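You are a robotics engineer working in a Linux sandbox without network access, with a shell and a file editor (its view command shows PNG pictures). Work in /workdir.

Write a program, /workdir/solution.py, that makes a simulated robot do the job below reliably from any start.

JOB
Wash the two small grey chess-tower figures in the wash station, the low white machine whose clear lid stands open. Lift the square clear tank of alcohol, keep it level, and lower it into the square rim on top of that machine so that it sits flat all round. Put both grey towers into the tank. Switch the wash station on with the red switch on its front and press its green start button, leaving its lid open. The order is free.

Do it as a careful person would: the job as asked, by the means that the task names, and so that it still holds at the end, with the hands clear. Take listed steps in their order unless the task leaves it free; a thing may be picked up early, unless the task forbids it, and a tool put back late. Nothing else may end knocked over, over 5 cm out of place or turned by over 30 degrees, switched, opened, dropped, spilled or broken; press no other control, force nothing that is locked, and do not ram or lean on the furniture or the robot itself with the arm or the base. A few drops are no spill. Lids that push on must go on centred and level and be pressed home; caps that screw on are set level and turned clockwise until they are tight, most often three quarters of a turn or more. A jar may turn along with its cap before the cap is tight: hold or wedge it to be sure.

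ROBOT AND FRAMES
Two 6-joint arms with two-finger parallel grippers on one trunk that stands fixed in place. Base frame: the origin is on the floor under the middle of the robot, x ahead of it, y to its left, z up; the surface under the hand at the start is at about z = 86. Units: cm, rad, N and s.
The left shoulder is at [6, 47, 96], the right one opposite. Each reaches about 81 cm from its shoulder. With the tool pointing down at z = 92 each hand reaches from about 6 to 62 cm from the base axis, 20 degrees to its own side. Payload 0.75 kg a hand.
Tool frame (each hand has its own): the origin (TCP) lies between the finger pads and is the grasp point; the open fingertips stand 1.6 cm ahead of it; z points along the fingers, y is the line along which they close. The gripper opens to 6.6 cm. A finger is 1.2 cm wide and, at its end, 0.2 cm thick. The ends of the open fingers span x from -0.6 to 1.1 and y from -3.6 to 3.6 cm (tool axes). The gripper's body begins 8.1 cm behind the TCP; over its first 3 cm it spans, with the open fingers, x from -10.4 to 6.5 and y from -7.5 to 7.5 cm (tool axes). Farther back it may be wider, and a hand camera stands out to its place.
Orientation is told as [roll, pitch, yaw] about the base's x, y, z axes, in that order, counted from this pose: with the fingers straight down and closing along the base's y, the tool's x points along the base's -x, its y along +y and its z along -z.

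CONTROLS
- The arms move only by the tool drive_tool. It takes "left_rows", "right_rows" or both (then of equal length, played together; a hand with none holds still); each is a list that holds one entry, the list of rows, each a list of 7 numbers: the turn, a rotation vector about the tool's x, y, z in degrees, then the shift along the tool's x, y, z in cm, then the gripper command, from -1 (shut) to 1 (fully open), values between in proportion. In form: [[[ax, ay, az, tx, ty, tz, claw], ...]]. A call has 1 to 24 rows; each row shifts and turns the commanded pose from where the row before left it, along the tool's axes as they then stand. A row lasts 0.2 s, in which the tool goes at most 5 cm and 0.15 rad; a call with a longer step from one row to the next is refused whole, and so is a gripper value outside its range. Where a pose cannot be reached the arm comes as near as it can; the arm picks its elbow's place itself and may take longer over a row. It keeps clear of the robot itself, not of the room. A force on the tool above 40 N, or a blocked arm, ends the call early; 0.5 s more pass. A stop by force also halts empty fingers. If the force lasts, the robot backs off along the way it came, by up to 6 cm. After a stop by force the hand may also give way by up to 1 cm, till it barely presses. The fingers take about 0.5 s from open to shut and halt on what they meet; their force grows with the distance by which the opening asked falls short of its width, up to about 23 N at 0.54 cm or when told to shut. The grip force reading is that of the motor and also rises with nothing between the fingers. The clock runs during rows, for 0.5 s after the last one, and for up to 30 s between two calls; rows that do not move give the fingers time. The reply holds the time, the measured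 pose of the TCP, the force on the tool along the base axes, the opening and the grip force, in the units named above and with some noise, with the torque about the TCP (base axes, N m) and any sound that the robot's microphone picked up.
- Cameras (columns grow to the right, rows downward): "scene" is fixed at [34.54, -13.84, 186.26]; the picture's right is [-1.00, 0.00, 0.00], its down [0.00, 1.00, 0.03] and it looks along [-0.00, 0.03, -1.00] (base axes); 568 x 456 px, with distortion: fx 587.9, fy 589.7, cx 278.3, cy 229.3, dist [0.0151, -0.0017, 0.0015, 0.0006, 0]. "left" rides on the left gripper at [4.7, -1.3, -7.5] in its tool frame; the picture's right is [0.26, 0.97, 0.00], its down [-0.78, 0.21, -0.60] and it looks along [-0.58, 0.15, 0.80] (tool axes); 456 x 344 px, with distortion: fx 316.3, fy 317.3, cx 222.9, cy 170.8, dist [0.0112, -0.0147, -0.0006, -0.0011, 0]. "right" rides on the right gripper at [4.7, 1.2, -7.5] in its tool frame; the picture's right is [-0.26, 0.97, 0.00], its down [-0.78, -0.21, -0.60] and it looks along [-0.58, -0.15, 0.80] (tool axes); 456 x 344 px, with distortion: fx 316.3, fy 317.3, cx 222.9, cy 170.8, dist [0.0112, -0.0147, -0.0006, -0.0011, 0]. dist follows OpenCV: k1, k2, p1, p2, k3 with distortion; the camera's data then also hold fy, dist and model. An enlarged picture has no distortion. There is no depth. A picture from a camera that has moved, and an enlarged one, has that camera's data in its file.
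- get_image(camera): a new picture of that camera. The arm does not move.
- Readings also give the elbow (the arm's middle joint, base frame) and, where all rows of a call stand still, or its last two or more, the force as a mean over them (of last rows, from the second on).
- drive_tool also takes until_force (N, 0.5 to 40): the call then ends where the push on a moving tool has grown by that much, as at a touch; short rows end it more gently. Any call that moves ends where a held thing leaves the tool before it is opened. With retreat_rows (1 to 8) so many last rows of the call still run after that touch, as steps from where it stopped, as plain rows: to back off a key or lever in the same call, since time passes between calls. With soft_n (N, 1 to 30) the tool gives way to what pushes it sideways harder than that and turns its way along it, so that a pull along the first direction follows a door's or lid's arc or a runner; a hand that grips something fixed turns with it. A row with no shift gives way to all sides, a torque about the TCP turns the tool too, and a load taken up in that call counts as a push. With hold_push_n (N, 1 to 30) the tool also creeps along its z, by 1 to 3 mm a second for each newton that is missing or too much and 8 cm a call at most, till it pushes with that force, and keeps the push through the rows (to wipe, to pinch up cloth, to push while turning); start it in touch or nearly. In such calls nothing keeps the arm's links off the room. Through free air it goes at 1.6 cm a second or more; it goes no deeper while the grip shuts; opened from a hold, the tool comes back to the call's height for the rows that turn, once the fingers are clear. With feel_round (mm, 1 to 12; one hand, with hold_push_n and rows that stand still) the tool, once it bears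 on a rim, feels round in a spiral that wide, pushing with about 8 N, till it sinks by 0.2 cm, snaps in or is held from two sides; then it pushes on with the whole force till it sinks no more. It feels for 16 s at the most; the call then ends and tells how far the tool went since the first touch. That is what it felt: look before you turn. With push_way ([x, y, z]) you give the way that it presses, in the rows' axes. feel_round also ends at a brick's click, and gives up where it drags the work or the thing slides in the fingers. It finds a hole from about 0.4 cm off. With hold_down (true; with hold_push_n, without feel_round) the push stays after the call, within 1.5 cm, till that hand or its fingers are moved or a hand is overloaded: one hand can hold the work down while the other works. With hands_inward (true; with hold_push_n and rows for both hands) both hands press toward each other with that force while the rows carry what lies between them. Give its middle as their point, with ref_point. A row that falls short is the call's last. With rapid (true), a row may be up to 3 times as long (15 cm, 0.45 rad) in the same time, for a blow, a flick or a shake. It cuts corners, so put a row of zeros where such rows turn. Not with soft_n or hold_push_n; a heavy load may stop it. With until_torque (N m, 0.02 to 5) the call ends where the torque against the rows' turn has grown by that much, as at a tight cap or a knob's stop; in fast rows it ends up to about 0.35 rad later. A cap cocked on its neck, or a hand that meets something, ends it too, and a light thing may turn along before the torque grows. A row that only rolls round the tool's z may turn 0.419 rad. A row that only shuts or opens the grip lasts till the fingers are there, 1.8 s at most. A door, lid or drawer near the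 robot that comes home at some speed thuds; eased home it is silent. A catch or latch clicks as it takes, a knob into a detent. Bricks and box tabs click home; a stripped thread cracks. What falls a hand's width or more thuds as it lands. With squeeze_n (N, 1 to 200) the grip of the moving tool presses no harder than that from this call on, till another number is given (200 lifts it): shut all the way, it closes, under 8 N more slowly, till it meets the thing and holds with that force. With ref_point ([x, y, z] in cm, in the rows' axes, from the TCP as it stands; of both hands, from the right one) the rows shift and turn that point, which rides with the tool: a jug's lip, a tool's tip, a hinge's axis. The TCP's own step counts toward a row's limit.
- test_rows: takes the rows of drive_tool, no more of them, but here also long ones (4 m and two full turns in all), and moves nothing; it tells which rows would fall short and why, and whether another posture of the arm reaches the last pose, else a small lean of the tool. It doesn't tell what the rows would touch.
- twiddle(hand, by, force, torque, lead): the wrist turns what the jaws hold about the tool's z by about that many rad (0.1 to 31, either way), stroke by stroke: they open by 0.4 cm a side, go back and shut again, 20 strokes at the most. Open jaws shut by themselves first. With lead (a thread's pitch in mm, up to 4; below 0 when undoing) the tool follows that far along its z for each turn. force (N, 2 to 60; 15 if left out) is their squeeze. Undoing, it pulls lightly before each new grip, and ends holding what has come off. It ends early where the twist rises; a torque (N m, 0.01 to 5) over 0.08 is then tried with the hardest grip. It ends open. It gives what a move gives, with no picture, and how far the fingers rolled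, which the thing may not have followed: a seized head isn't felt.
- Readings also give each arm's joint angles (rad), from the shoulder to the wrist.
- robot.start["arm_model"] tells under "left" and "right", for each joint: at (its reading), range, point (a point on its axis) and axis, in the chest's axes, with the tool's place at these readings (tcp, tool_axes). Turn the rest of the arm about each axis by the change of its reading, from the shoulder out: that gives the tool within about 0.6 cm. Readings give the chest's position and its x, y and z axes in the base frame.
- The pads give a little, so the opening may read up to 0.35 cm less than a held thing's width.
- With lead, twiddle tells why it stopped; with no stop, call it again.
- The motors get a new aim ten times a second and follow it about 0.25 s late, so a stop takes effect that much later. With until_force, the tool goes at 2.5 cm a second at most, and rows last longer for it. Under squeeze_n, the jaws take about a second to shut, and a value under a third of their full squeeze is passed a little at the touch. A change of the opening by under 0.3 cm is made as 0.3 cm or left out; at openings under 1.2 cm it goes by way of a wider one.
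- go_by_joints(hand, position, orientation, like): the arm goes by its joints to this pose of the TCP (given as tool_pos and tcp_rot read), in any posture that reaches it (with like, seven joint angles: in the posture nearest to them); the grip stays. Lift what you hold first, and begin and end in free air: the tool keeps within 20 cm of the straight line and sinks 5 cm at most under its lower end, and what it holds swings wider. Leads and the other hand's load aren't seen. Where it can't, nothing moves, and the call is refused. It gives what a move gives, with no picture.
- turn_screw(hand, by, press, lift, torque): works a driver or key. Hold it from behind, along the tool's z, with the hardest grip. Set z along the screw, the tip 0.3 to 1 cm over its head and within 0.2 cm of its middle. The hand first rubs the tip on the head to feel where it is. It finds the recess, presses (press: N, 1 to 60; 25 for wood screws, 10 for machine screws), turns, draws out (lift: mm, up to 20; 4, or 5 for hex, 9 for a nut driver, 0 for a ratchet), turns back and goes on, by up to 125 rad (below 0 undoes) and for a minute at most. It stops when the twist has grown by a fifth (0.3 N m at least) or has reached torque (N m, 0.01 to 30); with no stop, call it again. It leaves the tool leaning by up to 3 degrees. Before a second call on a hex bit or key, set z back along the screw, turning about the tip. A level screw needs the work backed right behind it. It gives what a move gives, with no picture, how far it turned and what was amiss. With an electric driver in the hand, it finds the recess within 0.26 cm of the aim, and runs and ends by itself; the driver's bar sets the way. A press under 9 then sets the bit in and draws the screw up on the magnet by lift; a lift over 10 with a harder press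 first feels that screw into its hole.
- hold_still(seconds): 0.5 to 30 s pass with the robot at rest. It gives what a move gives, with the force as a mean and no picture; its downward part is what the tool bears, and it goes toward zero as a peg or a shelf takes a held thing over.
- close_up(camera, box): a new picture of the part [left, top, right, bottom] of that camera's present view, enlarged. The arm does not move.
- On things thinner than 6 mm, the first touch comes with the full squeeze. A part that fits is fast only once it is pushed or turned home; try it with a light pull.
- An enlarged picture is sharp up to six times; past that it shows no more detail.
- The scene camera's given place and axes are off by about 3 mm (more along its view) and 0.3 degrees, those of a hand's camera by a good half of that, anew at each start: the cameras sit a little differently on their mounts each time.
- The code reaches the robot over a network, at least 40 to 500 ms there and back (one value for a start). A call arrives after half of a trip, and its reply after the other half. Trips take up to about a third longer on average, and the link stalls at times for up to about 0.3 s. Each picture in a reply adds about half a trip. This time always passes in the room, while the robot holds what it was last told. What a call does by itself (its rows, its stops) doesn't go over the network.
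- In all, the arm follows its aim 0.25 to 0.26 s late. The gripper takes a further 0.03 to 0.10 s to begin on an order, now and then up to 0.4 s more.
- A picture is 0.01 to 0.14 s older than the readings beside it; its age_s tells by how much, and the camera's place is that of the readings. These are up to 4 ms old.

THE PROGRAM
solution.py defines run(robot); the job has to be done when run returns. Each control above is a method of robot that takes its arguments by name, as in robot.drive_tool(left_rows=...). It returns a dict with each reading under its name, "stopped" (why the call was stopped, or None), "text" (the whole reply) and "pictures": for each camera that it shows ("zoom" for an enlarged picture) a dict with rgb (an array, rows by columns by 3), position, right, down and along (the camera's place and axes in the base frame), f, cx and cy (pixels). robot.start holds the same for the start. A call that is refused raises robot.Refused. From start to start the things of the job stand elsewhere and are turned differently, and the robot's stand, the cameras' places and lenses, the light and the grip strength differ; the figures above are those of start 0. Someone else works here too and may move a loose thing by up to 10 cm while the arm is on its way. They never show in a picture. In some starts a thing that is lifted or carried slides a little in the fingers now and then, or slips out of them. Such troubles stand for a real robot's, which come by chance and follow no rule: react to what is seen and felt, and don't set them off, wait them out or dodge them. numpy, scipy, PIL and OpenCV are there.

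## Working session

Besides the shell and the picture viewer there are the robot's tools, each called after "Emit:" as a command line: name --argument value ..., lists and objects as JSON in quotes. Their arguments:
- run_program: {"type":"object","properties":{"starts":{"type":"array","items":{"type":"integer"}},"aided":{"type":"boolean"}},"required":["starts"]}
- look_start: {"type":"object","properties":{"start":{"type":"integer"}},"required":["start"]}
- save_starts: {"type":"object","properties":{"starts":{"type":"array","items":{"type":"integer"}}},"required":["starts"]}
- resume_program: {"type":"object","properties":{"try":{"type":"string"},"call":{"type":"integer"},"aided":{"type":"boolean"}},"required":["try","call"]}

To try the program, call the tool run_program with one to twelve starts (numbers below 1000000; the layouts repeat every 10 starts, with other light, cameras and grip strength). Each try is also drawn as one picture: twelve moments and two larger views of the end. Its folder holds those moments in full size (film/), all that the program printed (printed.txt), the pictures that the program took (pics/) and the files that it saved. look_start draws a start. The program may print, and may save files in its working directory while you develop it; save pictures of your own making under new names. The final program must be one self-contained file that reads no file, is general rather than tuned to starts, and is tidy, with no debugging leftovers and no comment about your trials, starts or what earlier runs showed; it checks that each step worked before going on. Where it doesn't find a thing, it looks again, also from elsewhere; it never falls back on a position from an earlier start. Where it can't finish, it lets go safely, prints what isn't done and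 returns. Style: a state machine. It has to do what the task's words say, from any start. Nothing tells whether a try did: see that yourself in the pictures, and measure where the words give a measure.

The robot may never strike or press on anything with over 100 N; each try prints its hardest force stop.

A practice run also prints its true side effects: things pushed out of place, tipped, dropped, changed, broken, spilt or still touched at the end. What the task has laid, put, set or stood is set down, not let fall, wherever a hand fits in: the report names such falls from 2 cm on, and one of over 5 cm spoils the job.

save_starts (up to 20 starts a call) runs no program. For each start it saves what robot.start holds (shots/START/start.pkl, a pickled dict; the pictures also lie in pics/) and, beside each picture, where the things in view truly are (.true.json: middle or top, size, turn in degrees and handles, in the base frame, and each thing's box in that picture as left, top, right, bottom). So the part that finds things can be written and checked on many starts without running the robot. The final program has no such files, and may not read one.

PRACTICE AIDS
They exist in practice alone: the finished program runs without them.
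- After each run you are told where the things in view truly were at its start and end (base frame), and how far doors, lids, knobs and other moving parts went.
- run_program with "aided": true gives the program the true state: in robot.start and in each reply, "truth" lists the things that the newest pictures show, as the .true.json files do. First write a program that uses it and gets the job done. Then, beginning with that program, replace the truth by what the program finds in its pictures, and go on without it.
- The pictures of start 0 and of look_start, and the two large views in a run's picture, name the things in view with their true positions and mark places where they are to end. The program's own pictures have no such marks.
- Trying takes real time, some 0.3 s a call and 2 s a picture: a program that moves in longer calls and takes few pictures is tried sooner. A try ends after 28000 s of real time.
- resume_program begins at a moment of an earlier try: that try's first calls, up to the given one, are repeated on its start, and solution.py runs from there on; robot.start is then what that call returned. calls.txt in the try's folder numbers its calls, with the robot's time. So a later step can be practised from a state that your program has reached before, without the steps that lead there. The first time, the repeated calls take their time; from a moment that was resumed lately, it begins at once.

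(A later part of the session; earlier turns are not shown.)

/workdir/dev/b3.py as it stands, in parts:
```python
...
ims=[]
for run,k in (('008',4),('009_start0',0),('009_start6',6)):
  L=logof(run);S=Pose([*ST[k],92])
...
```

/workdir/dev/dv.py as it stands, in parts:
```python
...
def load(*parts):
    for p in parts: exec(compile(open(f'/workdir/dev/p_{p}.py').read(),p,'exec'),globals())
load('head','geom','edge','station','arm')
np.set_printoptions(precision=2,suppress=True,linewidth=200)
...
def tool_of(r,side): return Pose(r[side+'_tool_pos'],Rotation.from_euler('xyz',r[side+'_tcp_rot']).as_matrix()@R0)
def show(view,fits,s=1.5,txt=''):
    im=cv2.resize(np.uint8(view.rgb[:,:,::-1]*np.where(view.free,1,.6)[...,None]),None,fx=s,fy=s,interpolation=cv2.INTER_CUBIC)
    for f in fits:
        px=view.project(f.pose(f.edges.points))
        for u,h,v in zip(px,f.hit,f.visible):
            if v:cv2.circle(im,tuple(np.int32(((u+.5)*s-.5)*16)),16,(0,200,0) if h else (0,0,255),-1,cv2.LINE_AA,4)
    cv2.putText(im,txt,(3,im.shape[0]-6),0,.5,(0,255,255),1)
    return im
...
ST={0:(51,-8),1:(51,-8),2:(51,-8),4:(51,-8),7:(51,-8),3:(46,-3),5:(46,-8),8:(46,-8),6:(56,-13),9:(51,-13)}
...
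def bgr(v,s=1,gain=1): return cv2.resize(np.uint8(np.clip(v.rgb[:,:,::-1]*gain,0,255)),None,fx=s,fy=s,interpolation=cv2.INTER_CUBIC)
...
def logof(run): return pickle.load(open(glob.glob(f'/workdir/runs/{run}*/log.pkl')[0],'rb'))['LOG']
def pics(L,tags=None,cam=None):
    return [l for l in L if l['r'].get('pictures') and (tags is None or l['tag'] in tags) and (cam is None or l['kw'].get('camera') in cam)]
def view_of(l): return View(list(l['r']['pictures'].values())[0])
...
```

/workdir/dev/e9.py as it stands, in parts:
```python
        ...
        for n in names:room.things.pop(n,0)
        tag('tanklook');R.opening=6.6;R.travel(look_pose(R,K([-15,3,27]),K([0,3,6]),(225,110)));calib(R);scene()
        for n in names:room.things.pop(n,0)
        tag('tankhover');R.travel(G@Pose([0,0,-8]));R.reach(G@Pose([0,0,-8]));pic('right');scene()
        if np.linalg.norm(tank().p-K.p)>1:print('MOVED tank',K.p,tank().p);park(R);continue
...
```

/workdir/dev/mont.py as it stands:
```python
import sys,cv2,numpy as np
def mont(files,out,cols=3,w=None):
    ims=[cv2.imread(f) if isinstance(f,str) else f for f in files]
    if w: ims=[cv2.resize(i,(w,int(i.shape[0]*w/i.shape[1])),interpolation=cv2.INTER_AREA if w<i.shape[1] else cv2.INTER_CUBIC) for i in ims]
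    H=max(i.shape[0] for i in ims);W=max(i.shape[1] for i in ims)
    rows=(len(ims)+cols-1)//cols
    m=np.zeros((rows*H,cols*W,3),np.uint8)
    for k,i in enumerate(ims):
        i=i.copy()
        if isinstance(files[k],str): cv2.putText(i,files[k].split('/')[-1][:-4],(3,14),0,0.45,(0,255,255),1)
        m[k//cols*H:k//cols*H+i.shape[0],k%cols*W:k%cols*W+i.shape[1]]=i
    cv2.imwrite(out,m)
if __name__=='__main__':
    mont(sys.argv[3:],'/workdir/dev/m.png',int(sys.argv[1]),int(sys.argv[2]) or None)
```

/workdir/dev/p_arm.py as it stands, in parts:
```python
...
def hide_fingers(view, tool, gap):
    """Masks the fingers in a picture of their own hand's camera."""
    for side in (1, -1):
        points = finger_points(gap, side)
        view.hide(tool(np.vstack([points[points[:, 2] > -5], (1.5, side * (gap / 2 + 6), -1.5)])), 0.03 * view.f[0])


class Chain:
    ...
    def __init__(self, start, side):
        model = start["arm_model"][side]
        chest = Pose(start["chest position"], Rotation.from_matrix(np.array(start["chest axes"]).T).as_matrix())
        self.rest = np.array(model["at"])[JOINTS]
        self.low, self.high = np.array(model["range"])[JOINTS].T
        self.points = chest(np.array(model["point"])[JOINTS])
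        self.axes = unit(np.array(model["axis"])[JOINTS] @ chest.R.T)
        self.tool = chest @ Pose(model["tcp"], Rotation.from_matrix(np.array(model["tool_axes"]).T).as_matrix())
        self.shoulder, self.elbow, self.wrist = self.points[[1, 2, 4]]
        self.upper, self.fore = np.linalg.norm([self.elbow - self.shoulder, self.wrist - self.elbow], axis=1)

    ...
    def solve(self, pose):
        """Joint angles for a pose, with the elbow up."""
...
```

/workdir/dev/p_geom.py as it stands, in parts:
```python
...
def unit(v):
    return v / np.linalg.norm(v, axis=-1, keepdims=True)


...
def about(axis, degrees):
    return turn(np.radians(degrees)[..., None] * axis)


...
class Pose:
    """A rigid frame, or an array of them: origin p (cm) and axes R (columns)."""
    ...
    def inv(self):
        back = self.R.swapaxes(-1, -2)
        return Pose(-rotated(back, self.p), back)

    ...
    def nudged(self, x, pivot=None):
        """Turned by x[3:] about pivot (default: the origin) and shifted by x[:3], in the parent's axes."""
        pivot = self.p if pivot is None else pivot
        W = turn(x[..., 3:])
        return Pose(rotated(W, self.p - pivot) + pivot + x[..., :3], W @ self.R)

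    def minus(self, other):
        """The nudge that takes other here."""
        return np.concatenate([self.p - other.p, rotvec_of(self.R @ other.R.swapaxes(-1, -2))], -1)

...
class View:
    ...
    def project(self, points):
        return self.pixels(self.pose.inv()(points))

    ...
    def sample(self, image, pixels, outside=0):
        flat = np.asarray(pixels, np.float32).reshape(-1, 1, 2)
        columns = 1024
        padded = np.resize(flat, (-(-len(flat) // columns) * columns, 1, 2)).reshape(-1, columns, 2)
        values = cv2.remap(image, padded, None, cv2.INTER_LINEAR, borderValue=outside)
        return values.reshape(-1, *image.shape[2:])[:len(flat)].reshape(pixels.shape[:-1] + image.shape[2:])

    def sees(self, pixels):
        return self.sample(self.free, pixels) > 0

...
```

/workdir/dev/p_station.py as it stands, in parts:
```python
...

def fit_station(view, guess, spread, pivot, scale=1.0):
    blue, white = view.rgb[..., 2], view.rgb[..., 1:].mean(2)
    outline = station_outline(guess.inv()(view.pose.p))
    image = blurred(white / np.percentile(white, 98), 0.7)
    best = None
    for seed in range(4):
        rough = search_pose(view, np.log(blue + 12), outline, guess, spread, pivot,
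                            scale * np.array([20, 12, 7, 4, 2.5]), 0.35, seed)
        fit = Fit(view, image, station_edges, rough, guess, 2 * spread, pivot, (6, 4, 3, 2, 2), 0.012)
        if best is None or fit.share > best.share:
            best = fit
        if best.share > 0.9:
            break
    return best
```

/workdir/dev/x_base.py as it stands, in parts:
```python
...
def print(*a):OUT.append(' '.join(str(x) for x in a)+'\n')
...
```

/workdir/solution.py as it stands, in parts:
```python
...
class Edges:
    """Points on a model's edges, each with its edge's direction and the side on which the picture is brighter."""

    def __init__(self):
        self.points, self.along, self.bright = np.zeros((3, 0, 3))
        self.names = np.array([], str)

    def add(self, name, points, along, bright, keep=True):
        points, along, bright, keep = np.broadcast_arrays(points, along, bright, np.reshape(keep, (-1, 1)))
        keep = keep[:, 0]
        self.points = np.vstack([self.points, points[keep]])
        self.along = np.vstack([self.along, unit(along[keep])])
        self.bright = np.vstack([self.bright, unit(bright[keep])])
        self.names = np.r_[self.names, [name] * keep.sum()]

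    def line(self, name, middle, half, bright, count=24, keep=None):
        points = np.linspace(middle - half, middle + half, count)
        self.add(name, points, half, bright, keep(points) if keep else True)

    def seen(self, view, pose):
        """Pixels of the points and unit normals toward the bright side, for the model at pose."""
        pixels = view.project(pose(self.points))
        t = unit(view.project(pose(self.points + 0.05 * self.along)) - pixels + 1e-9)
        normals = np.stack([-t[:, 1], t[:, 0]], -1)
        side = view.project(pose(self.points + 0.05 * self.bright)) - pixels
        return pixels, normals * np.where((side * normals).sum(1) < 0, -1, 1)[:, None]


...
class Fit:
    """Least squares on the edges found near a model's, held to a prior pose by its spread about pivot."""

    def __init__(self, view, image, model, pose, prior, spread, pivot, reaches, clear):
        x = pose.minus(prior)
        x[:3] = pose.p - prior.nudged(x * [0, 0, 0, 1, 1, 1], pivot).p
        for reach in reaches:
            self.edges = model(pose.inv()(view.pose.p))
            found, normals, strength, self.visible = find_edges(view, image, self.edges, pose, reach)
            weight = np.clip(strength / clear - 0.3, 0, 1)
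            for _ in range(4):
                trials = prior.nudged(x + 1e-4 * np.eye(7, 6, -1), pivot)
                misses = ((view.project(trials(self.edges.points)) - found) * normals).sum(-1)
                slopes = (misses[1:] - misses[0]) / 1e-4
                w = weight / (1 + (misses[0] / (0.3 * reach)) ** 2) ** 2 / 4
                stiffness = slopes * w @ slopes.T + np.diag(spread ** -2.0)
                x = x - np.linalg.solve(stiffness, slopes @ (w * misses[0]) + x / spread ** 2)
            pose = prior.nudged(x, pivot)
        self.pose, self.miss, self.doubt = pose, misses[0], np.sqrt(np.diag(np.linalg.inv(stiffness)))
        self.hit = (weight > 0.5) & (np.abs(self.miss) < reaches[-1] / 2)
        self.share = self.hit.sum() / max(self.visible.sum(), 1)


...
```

View /workdir/dev/m.png

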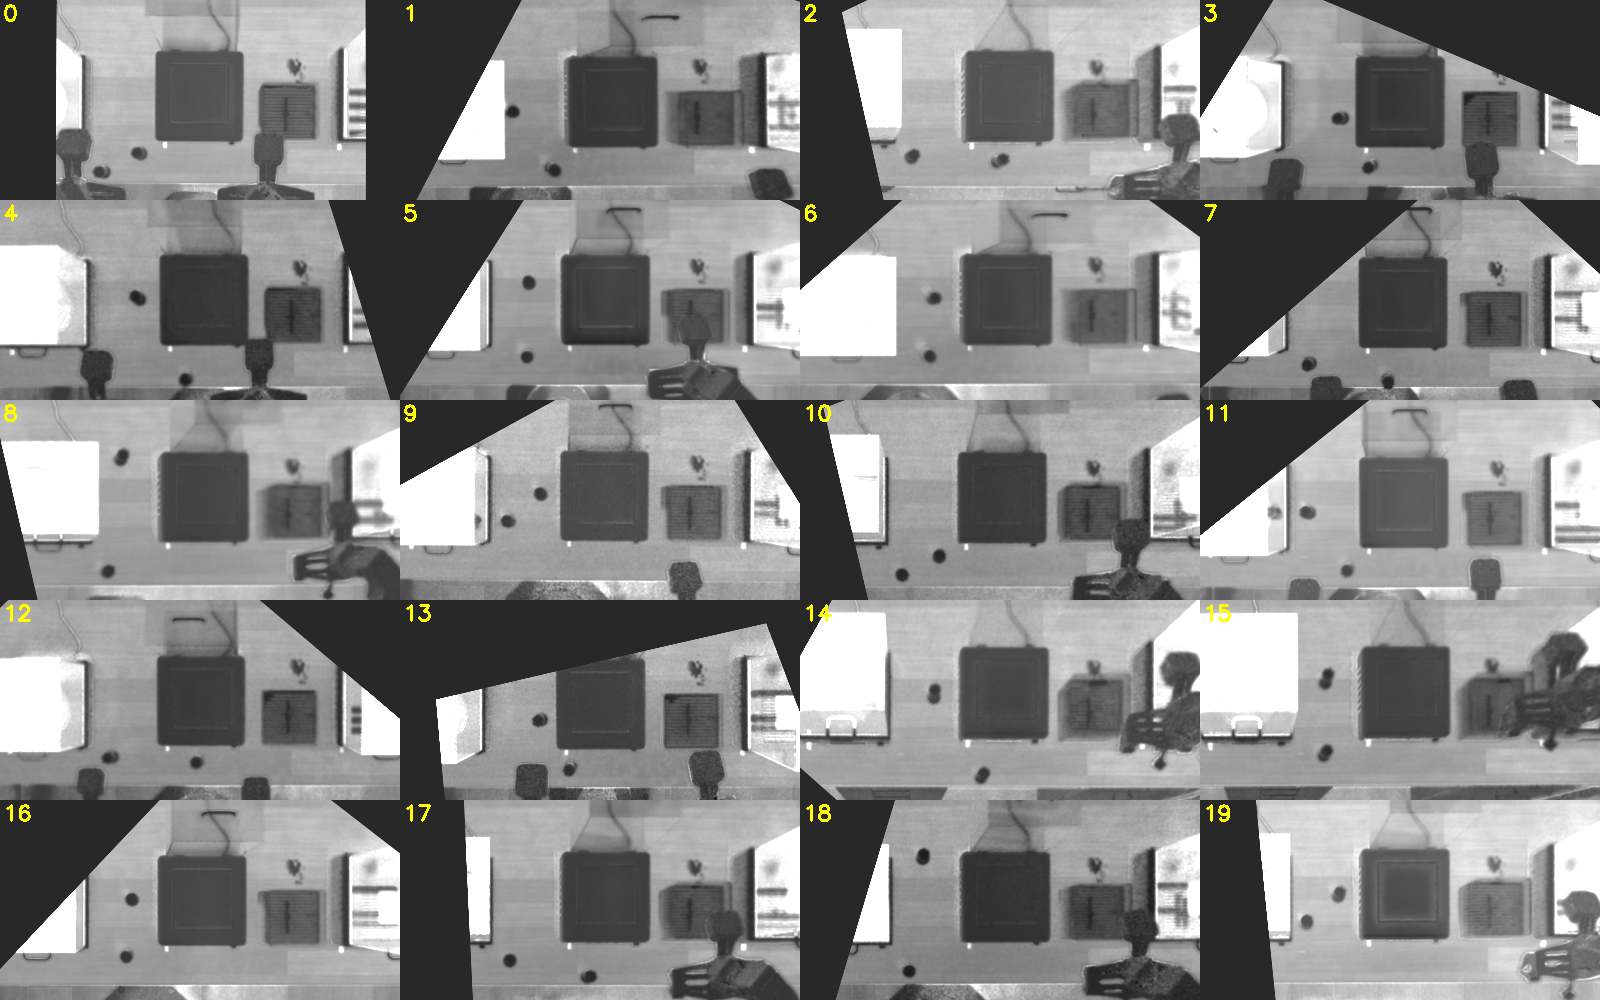

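```bash
cd /workdir/dev; cat > c3.py <<'E'
from dv import *
ims=[]
for run in ['008','009_start0','009_start4','009_start6','010','011']:
    L=logof(run);print(run,' '.join(f"{l['n']}{l['tag']}:{l['kw']['camera'][0]}{'z' if 'box' in l['kw'] else ''}" for l in pics(L)))
    for l in pics(L,['hover','tankhover','tanklook','dunk'] if run!='011' else ['hover','tankhover','tanklook','shut','dunk'],['left','right'])[:14 if run=='011' else 4]:
        v=view_of(l);im=bgr(v,1,1.1);cv2.putText(im,f"{run} {l['n']} {l['tag']}",(3,20),0,.7,(0,255,255),2);ims.append(im)
mont(ims,'m.png',6,320)
E
python c3.py
```

```text
008 3park:s 4park:sz 5park:sz 7calib:l 10calib:r 12calib:s 15hover:r 16hover:s 17hover:r 19around:r 21shut:r 23lift:r 24lift:s 26dunk:r 27dunk:s 32dunk:r 34dunk:r 37dunk:r 39dunk:s 44hover:l 45hover:s 46hover:l 49around:l 51shut:l 53lift:l 55relay:l 59relay:l 61relay:l 64relay:l 66relay:s 69hover:r 70hover:s 71hover:r 74around:r 76shut:r 78lift:r 79lift:s 81dunk:r 82dunk:s 87dunk:r 89dunk:r 92dunk:r 94tank:s 95tank:sz 97empty:l 98empty:l 99empty:lz 102tankhover:r 103tankhover:s 106tankhover:r 110tankhover:r 112tankshut:r 113tankshut:s 115tanklift:r 116tanklift:s 118tanklift:r 121tankcarry:lz 122tankcarry:r 123tankcarry:sz 127level:lz 128level:r 129level:sz 133ready:lz 134ready:r 135ready:sz 137dip:lz 138dip:r 139dip:sz 141dip:lz 142dip:r 143dip:sz 145push:lz 146push:r 147push:sz 149down:lz 150down:r 151down:sz 155clear:lz 156clear:r 157clear:sz 163switch:r 166switch:r 169switch:r 171switch:r 173switch:r 175switch:r 177switch:r 179switch:r 185switch:r 186switch:sz 190button:r 193button:r 197button:r 199button:r 201button:r 203button:r 205button:r 207button:r 212end:r 213end:sz 215end:lz 216end:r 217end:sz 218end:lz 219end:r 220end:sz
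009_start0 2park:s 4calib:r 7tankhover:r 12tankshut:r 14tanklift:r 16tanklift:r 19tanklift:r 22tanklift:s 24tankhover:r 29tankshut:r 31tanklift:r 33tanklift:r 36tanklift:r 39tanklift:s 44tankhover:r 50tankshut:r 52tanklift:r 54tanklift:r 57tanklift:r 60tanklift:s
009_start4 2park:s 4calib:r 7tankhover:r 11tankshut:r 13tanklift:r 15tanklift:r 18tanklift:r 21tanklift:s 24tankhover:r 30tankshut:r 32tanklift:r 34tanklift:r 37tanklift:r 40tanklift:s 43tankhover:r 49tankshut:r 51tanklift:r 53tanklift:r 56tanklift:r 59tanklift:s
009_start6 2park:s 4calib:r 7tankhover:r 11tankshut:r 13tanklift:r 15tanklift:r 18tanklift:r 21tanklift:s 24tankhover:r 29tankshut:r 31tanklift:r 33tanklift:r 36tanklift:r 39tanklift:s 42tankhover:r 50tankshut:r 52tanklift:r 54tanklift:r 57tanklift:r 60tanklift:s
010 1:r 3:r 5:r 7:r 9:r 11:r
011 3park:s 4park:sz 5park:sz 6park:sz 7park:sz 9calib:l 12calib:r 14survey:s 18hover:l 19hover:s 22around:l 24shut:l 26lift:l 29relay:l 33relay:l 35relay:l 37relay:l 39survey:s 42hover:r 43hover:s 45around:r 47shut:r 49lift:r 52dunk:s 53dunk:sz 55dunk:r 59dunk:r 61dunk:r 64dunk:r 66dunked:s 67dunked:sz 68survey:s 71hover:l 72hover:s 75around:l 77shut:l 79lift:l 82relay:l 86relay:l 88relay:l 91relay:l 93survey:s 98hover:r 99hover:s 102around:r 104shut:r 106lift:r 108dunk:s 109dunk:sz 111dunk:r 115dunk:r 117dunk:r 120dunk:r 122dunked:s 123dunked:sz 125empty:l 126empty:lz 127empty:s 129tanklook:r 130tanklook:s 133tankhover:r 134tankhover:s 139tankshut:r 141tanklift:r 144tanklift:r 145tanklift:l 148tankcarry:lz 149tankcarry:sz 150tankcarry:r 153level:lz 154level:sz 156ready:lz 157ready:sz 159dip:lz 160dip:sz 162dip:lz 163dip:sz 165push:lz 166push:sz 168down:lz 169down:sz 173clear:lz 174clear:sz 178switch:r 181switch:r 186switch:r 188switch:r 190switch:r 197switch:r 198switch:sz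 202button:r 205button:r 208button:r 210button:r 212button:r 214button:r 216button:r 218button:r 220button:r 225end:r 226end:sz 228end:r 230end:lz 231end:sz 232end:lz 233end:sz
```

View /workdir/dev/m.png

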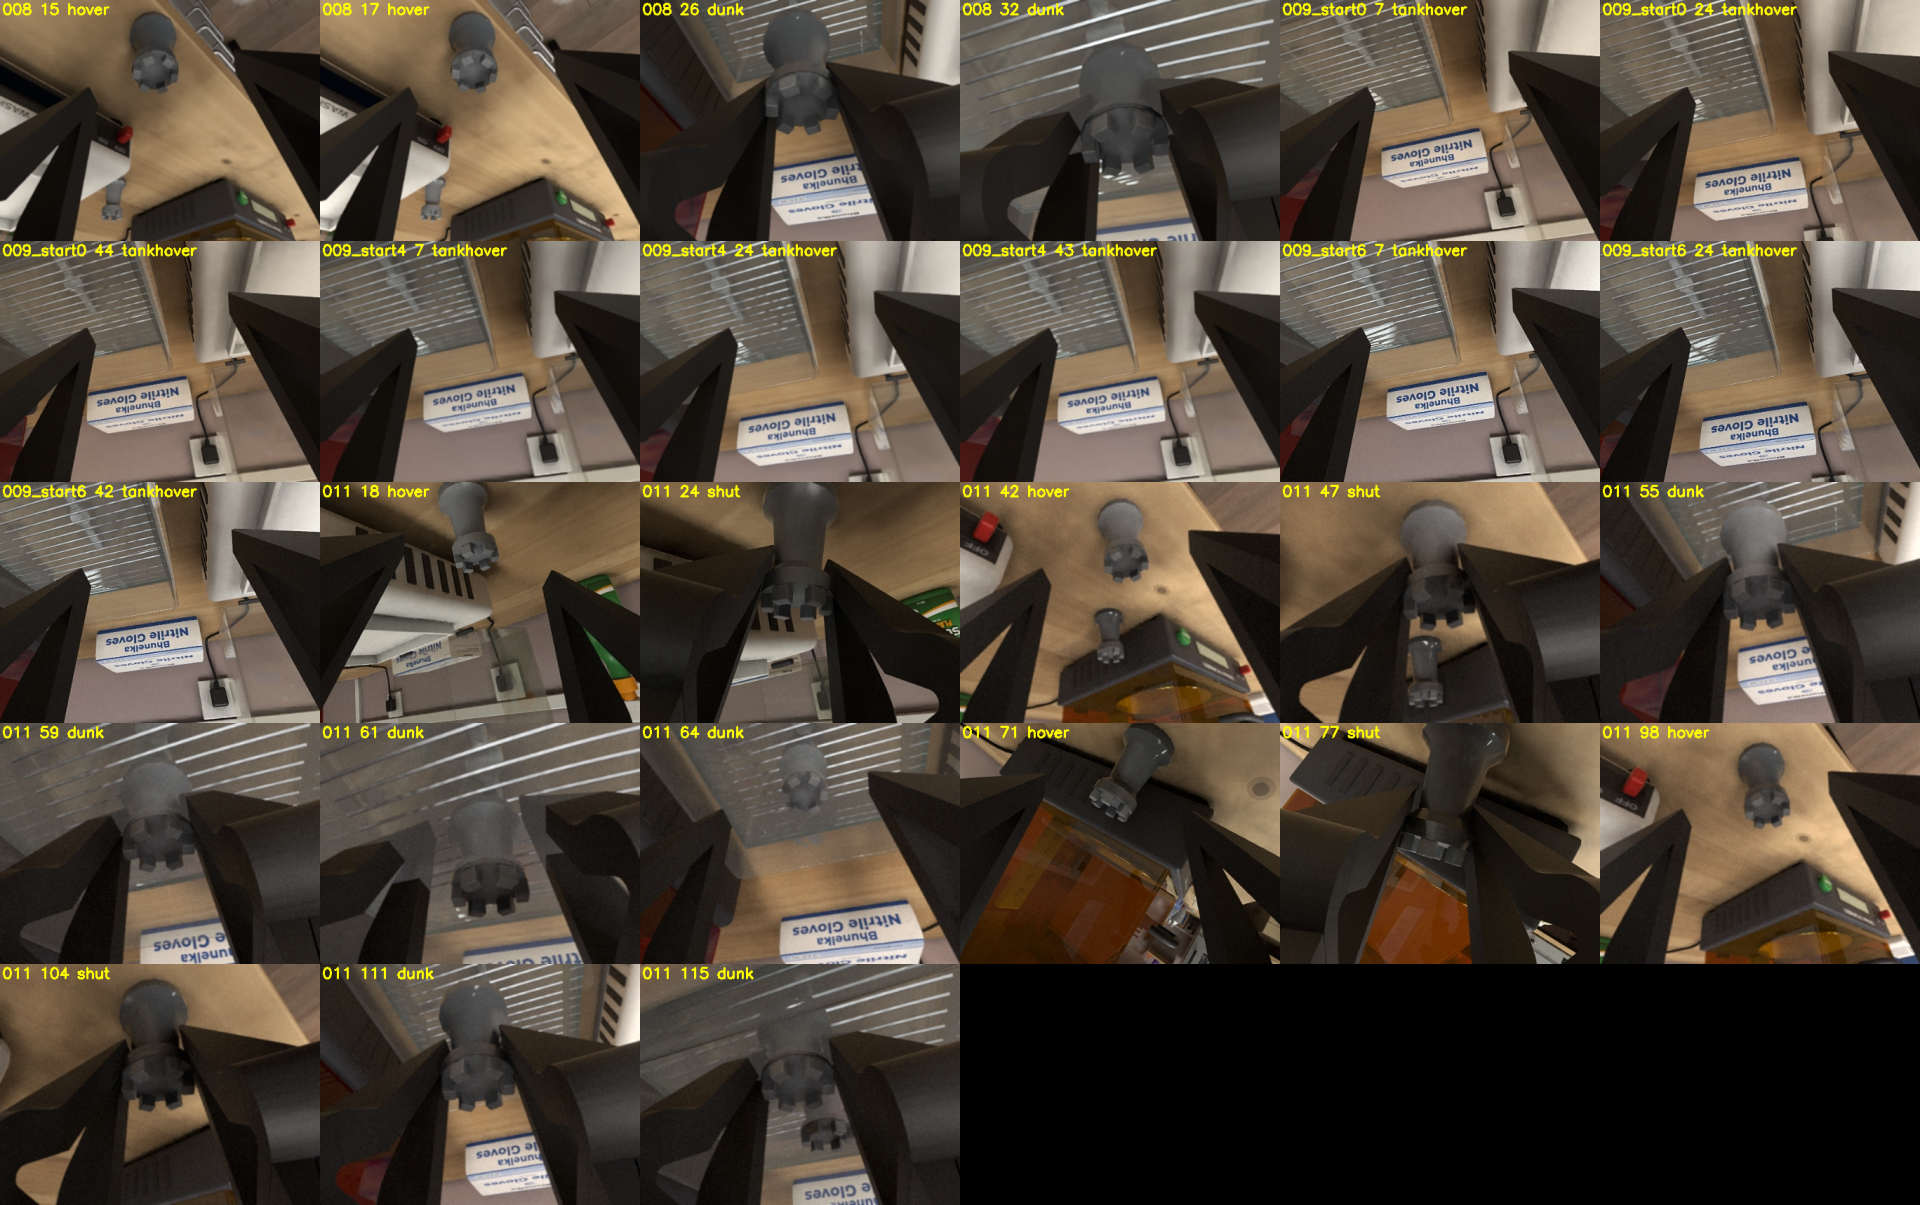

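```bash
cd /workdir/dev; cp p_edge.py old/p_edge1.py; cp p_station.py old/p_station1.py
cat > p_edge.py <<'E'


# ---------------------------------------------------------------- fitting edge models to pictures

class Edges:
    """Points on a model's edges, each with its edge's direction and the side on which the picture is brighter."""

    def __init__(self):
        self.points, self.along, self.bright = np.zeros((3, 0, 3))
        self.names = np.array([], str)

    def add(self, name, points, along, bright, keep=True):
        points, along, bright, keep = np.broadcast_arrays(points, along, bright, np.reshape(keep, (-1, 1)))
        keep = keep[:, 0]
        self.points = np.vstack([self.points, points[keep]])
        self.along = np.vstack([self.along, unit(along[keep])])
        self.bright = np.vstack([self.bright, unit(bright[keep])])
        self.names = np.r_[self.names, [name] * keep.sum()]
        return self

    def line(self, name, middle, half, bright, count=24, keep=None):
        points = np.linspace(middle - half, middle + half, count)
        return self.add(name, points, half, bright, keep(points) if keep else True)

    def seen(self, view, pose):
        """Pixels of the points and unit normals toward the bright side, for the model at pose."""
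        pixels = view.project(pose(self.points))
        t = unit(view.project(pose(self.points + 0.05 * self.along)) - pixels + 1e-9)
        normals = np.stack([-t[:, 1], t[:, 0]], -1)
        side = view.project(pose(self.points + 0.05 * self.bright)) - pixels
        return pixels, normals * np.where((side * normals).sum(1) < 0, -1, 1)[:, None]


def outline(pieces, eye, count=70):
    """The outline, seen from eye, of a dark body made of convex pieces (each given by points on its skin)."""
    points = np.vstack(pieces)
    axes = Rotation.align_vectors([points.mean(0) - eye], [Z])[0].as_matrix()
    local = (points - eye) @ axes
    flat = local[:, :2] / local[:, 2:]
    scale = 480 / np.ptp(flat, axis=0).max()
    corner = flat.min(0) - 10 / scale
    dots = (flat - corner) * scale
    mask = np.zeros((500, 500), np.uint8)
    for piece in np.split(dots, np.cumsum([len(p) for p in pieces])[:-1]):
        cv2.fillConvexPoly(mask, cv2.convexHull(np.int32(piece + 0.5)), 1)
    border = max(cv2.findContours(mask, cv2.RETR_EXTERNAL, cv2.CHAIN_APPROX_NONE)[0], key=len)[:, 0]
    k = np.linspace(0, len(border), count, endpoint=False).astype(int)
    along = np.c_[border[(k + 8) % len(border)] - border[k - 8], np.zeros(count)]
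    depth = local[np.linalg.norm(border[k, None] - dots, axis=-1).argmin(1), 2:]
    lifted = eye + depth * np.c_[border[k] / scale + corner, np.ones(count)] @ axes.T
    return Edges().add("outline", lifted, along @ axes.T, np.cross(Z, along) @ axes.T)


def blurred(image, sigma):
    return cv2.GaussianBlur(image, (0, 0), sigma)


def spread_of(xy, z, tilt, yaw):
    """How far a pose may be off, from cm and degrees."""
    return np.r_[xy, xy, z, np.radians([tilt, tilt, yaw])]


class Sight:
    """A model as one picture shows it. model gives its Edges for an eye; a rise of clear in image is a sure edge."""

    def __init__(self, view, image, model, clear):
        self.view, self.image, self.model, self.clear = view, image, model, clear

    def edges(self, pose):
        return self.model(pose.inv()(self.view.pose.p))

    def contrast(self, edges, normals, poses, span):
        """From -1 to 1 for each pose: how well the image rises across the edges, span pixels to either side."""
        view, soft = self.view, blurred(self.image, span / 2)
        pixels = view.pixels((view.pose.inv() @ poses)(edges.points))
        a, b = pixels + span * normals, pixels - span * normals
        step = np.clip((view.sample(soft, a) - view.sample(soft, b)) / self.clear, -1, 1)
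        return np.where(view.sees(a) & view.sees(b), step, 0.3).mean(-1)

    def search(self, pose, spread, pivot, spans, seed=0):
        """A shrinking random search for the pose with the most contrast."""
        rng = np.random.default_rng(seed)
        edges = self.edges(pose)
        normals = edges.seen(self.view, pose)[1]
        mean, cov = np.zeros(6), np.eye(6)
        for span in np.repeat(spans, 2):
            x = rng.multivariate_normal(mean, cov, 400)
            score = self.contrast(edges, normals, pose.nudged(x * spread, pivot), span) - 0.004 * (x ** 2).sum(1)
            best = x[np.argsort(-score)[:30]]
            mean, cov = best.mean(0), 1.5 * np.cov(best.T) + 0.1 * cov
        return pose.nudged(mean * spread, pivot)

    def locate(self, pose, reach):
        """Finds, for each edge point, the steepest rise within reach pixels of it."""
        self.found = self.edges(pose)
        pixels, self.normals = self.found.seen(self.view, pose)
        steps = np.arange(-reach - 1.5, reach + 1.51, 0.25)
        probes = pixels[:, None] + self.normals[:, None] * steps[:, None]
        t = np.stack([self.normals[:, 1], -self.normals[:, 0]], -1)[:, None]
        profile = np.mean([self.view.sample(self.image, probes + k * t) for k in (-3, -1.5, 0, 1.5, 3)], 0)
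        slope, steps = profile[:, 4:] - profile[:, :-4], steps[2:-2]
        peaks = (slope >= np.roll(slope, 1, 1)) & (slope >= np.roll(slope, -1, 1)) & (np.abs(steps) <= reach)
        k = (peaks * slope * (1 - 0.6 * (steps / reach) ** 2)).argmax(1)[:, None]
        rows = np.arange(len(pixels))[:, None]
        near = np.clip(k + np.arange(-4, 5), 0, len(steps) - 1)
        mass = np.maximum(slope[rows, near] - 0.7 * slope[rows, k], 0) + 1e-9
        self.pixels = pixels + self.normals * ((mass * steps[near]).sum(1) / mass.sum(1))[:, None]
        self.visible = self.view.sees(probes[:, 0]) & self.view.sees(probes[:, -1])
        self.weight = np.clip((peaks * slope)[rows, k][:, 0] / self.clear - 0.3, 0, 1) * self.visible

    def misses(self, poses):
        return ((self.view.project(poses(self.found.points)) - self.pixels) * self.normals).sum(-1)


class Fit:
    """Least squares on the edges found near a model's, held to a prior pose by its spread about pivot."""

    def __init__(self, sights, pose, prior, spread, pivot, reaches):
        x = pose.minus(prior)
        x[:3] = pose.p - prior.nudged(x * [0, 0, 0, 1, 1, 1], pivot).p
        for reach in reaches:
            for sight in sights:
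                sight.locate(pose, reach)
            weight = np.concatenate([sight.weight for sight in sights])
            for _ in range(4):
                trials = prior.nudged(x + 1e-4 * np.eye(7, 6, -1), pivot)
                misses = np.hstack([sight.misses(trials) for sight in sights])
                slopes = (misses[1:] - misses[0]) / 1e-4
                w = weight / (1 + (misses[0] / (0.3 * reach)) ** 2) ** 2 / 4
                stiffness = slopes * w @ slopes.T + np.diag(spread ** -2.0)
                x = x - np.linalg.solve(stiffness, slopes @ (w * misses[0]) + x / spread ** 2)
            pose = prior.nudged(x, pivot)
        self.pose, self.miss, self.doubt = pose, misses[0], np.sqrt(np.diag(np.linalg.inv(stiffness)))
        self.points = np.vstack([sight.found.points for sight in sights])
        self.names = np.concatenate([sight.found.names for sight in sights])
        self.visible = np.concatenate([sight.visible for sight in sights])
        self.hit = (weight > 0.5) & (np.abs(self.miss) < reaches[-1] / 2)
        self.share = self.hit.sum() / max(self.visible.sum(), 1)


def best_fit(rough, sights, guess, spread, pivot, spans, reaches, enough=0.9, tries=4):
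    """The best of some fits, each from a coarse search in the rough sight."""
    best = None
    for seed in range(tries):
        fit = Fit(sights, rough.search(guess, spread, pivot, spans, seed), guess, 2 * spread, pivot, reaches)
        if best is None or fit.hit.sum() > best.hit.sum():
            best = fit
        if best.share > enough:
            break
    return best
E
python - <<'E'
s=open('/workdir/dev/p_station.py').read()
i=s.index('def fit_station')
s=s[:i]+'''def fit_station(view, guess, spread, pivot, scale=1.0):
    white = view.rgb[..., 1:].mean(2)
    rough = Sight(view, np.log(view.rgb[..., 2] + 12), station_outline, 0.35)
    fine = Sight(view, blurred(white / np.percentile(white, 98), 0.7), station_edges, 0.012)
    return best_fit(rough, [fine], guess, spread, pivot, scale * np.array([20, 12, 7, 4, 2.5]), (6, 4, 3, 2, 2))
'''
open('/workdir/dev/p_station.py','w').write(s)
s=open('/workdir/dev/dv.py').read().replace('f.edges.points','f.points')
open('/workdir/dev/dv.py','w').write(s)
E
cat > p_scene.py <<'E'


# ---------------------------------------------------------------- finding things on the table

TOWER_PROFILE = [(0, 1.65), (0.5, 1.65), (0.9, 1.4), (1.3, 1.15), (3.4, 0.95), (3.8, 1.25), (5.3, 1.25)]


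def ring(radius, z, count=32):
    angles = np.linspace(0, 2 * np.pi, count, endpoint=False)
    return np.c_[radius * np.cos(angles), radius * np.sin(angles), np.full(count, z)]


def square(half, z, count=7):
    """Points round a square."""
    side = np.c_[np.linspace(-half, half, count, endpoint=False), np.full(count, half), np.full(count, z)]
    return np.vstack(Pose(R=about(Z, np.arange(4) * 90))(side))


def tower_outline(eye):
    return outline([np.vstack([ring(r, z) for z, r in np.linspace(low, high, 4)])
                    for low, high in zip(TOWER_PROFILE, TOWER_PROFILE[1:])], eye)


def warmth(view, sigma=0.8):
    """How much redder than blue: high on wood, low on all that is grey or white."""
    soft = blurred(view.rgb, sigma)
    return np.log((soft[..., 0] + 8) / (soft[..., 2] + 8))
E
cat > c4.py <<'E'
from dv import *
load('room','scene')
ims=[];G=[]
for run,ns in (('008',[15,44,69]),('011',[18,42,71,98,6,7])):
  L=logof(run);P={l['n']:l for l in pics(L)};e={}
  for side in('left','right'):
    l=[l for l in pics(L,['calib'],[side])][0];v=view_of(l);T=tool_of(l['last'],side);hide_fingers(v,T,6.6);S=Pose([*ST[4 if run=='008' else 9],92])
    f=fit_station(v,S,spread_of(.6,.6,3,3),T.p);e[side]=(S@f.pose.inv()@T).minus(T);print(run,side,f.share,e[side])
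  for n in ns:
    l=P[n];v=view_of(l);side=l['kw']['camera']
    if side!='scene':
        T=tool_of(l['last'],side);hide_fingers(v,T,6.6);v.pose=T.nudged(e[side])@T.inv()@v.pose
    tw=min((t for t in l['r']['truth'] if 'tower' in t['name']),key=lambda t:np.linalg.norm(v.project(np.array([t['centre']]))[0]-[v.size[0]/2,100 if side!='scene' else 228]))
    K=Pose([*tw['centre'][:2],86]);s=Sight(v,warmth(v,1.2),tower_outline,.25);s2=Sight(v,warmth(v,1.2),tower_outline,.025)
    t0=time.time();f=best_fit(s,[s2],K,spread_of(.8,.4,.5,.01),K.p,[24,12,6,3],(6,4,4),.7);print(run,n,f.share,f.pose.minus(K)[:3],time.time()-t0)
    u=v.project(K([[0,0,2.6]]))[0];im=show(v,[f],3);c=np.int32(u*3);im=cv2.copyMakeBorder(im,300,300,300,300,0);ims.append(cv2.convertScaleAbs(im[c[1]+60:c[1]+540,c[0]+100:c[0]+500],alpha=1.4))
mont(ims,'m.png',5)
E
python c4.py
```

```text
008 left 1.0 [ 0.29 -0.39  0.01  0.02 -0.07 -0.03]
008 right 1.0 [ 0.16 -0.19  0.04  0.01 -0.03  0.01]Traceback (most recent call last):
  File "/workdir/dev/c4.py", line 14, in <module>
    K=Pose([*tw['centre'][:2],86]);s=Sight(v,warmth(v,1.2),tower_outline,.25);s2=Sight(v,warmth(v,1.2),tower_outline,.025)
                                             ^^^^^^
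NameError: name 'warmth' is not defined
```

View /workdir/dev/m.png

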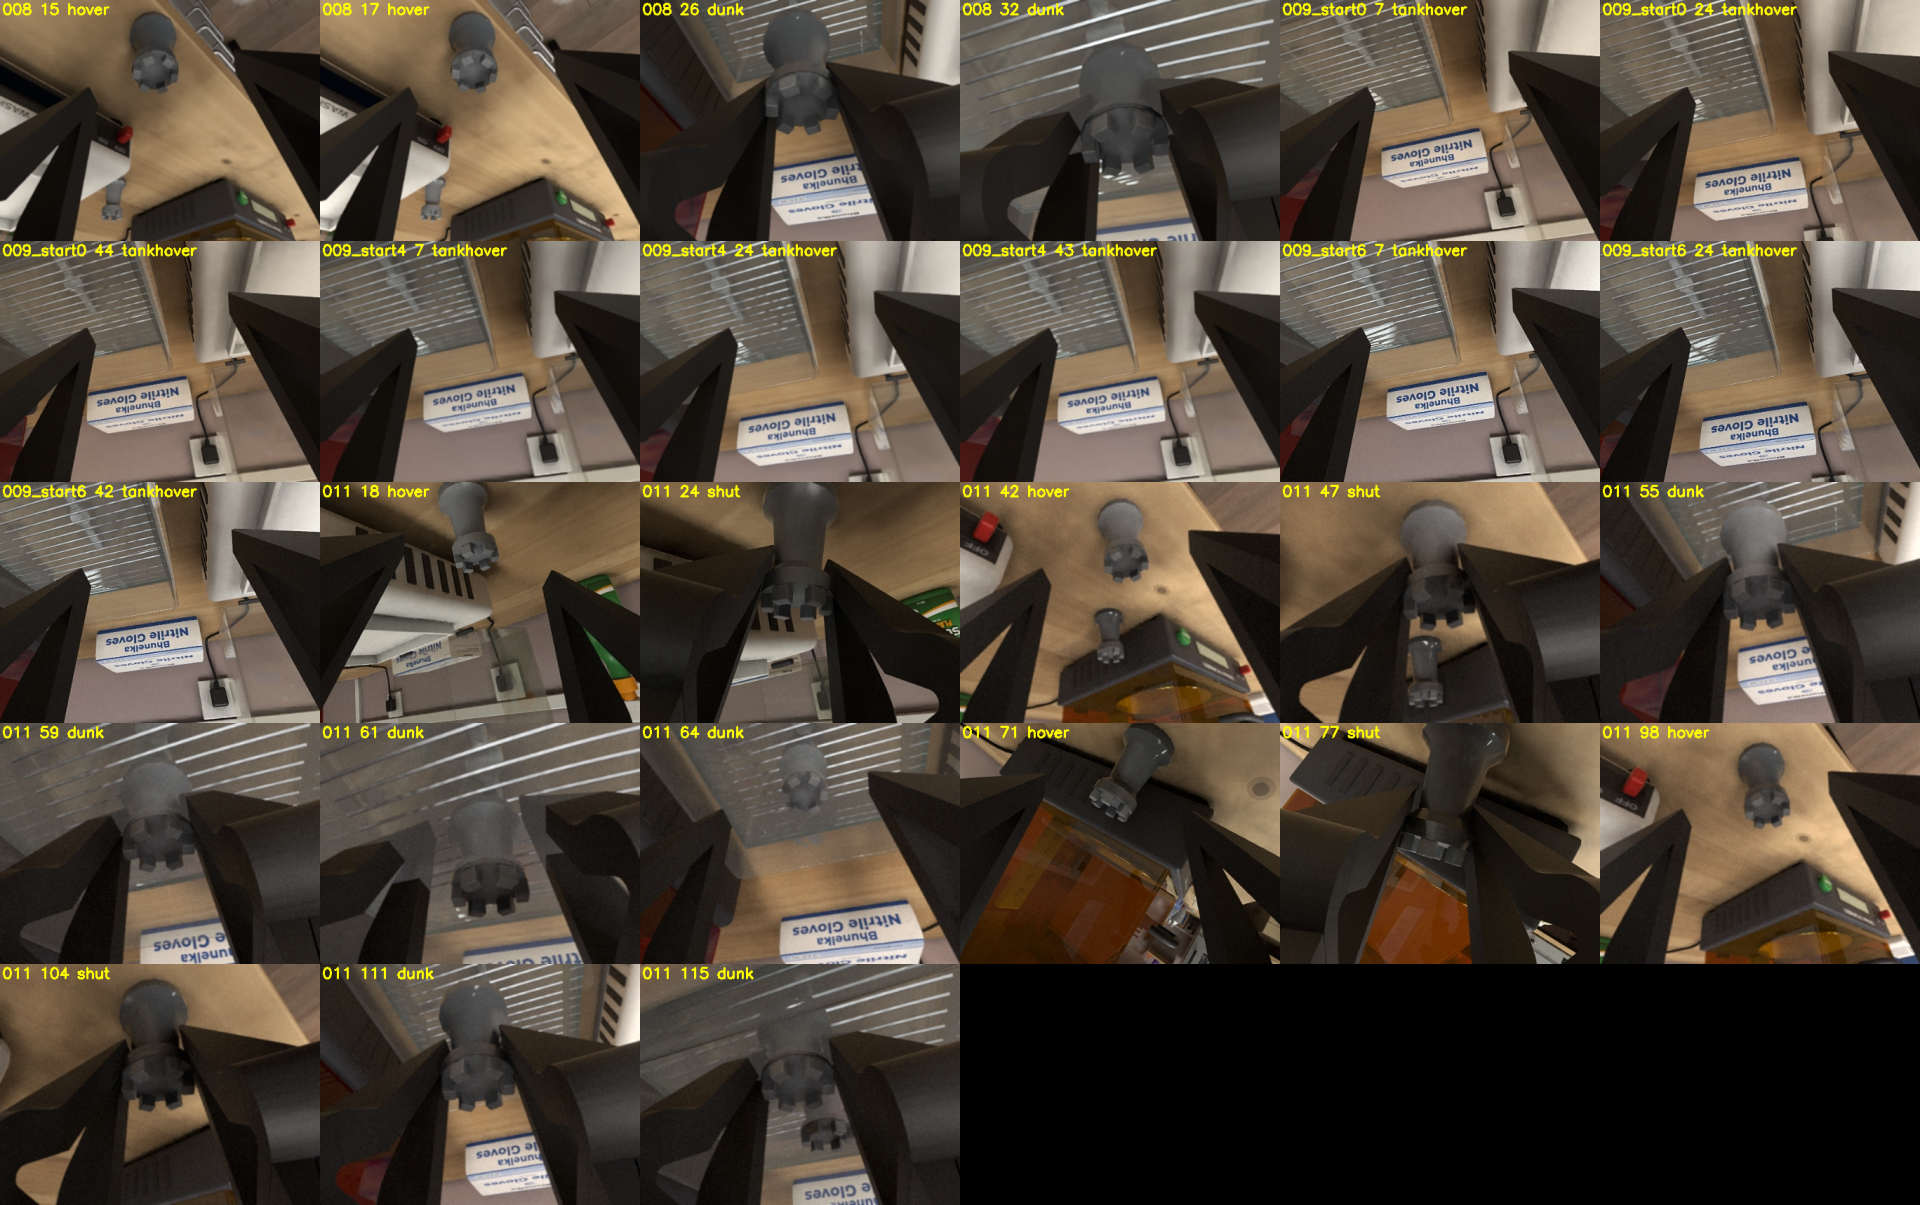

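```bash
cd /workdir/dev; sed -i "s/^load('head','geom','edge','station','arm')/import os;load(*[p for p in 'head geom edge station arm room scene tank panel'.split() if os.path.exists(f'\/workdir\/dev\/p_{p}.py')])/" dv.py; sed -i "/^load(/d" c4.py; python c4.py
```

```text
008 left 1.0 [ 0.29 -0.39  0.01  0.02 -0.07 -0.03]
008 right 1.0 [ 0.16 -0.19  0.04  0.01 -0.03  0.01]
008 15 0.7142857142857143 [ 0.07 -0.15  0.24] 0.1389303207397461
008 44 0.8571428571428571 [ 0.32  0.18 -0.35] 0.13338518142700195
008 69 0.8142857142857143 [ 0.27 -0.2   0.28] 0.1290874481201172
011 left 0.9887005649717514 [ 0.06 -0.05  0.08 -0.02  0.    0.02]
011 right 1.0 [-0.05  0.03  0.59  0.1   0.06  0.02]
011 18 0.7288135593220338 [0.05 0.05 0.19] 0.14645838737487793
011 42 0.7142857142857143 [0.08 0.93 0.2 ] 0.1374061107635498
011 71 0.5285714285714286 [0.26 0.73 0.07] 0.4427623748779297
011 98 0.7142857142857143 [0.12 0.97 0.14] 0.33797216415405273
011 6 0.7142857142857143 [ 1.12 -0.58  0.51] 0.12369632720947266
011 7 1.0 [ 1.04 -0.58  1.04] 0.12627816200256348
```

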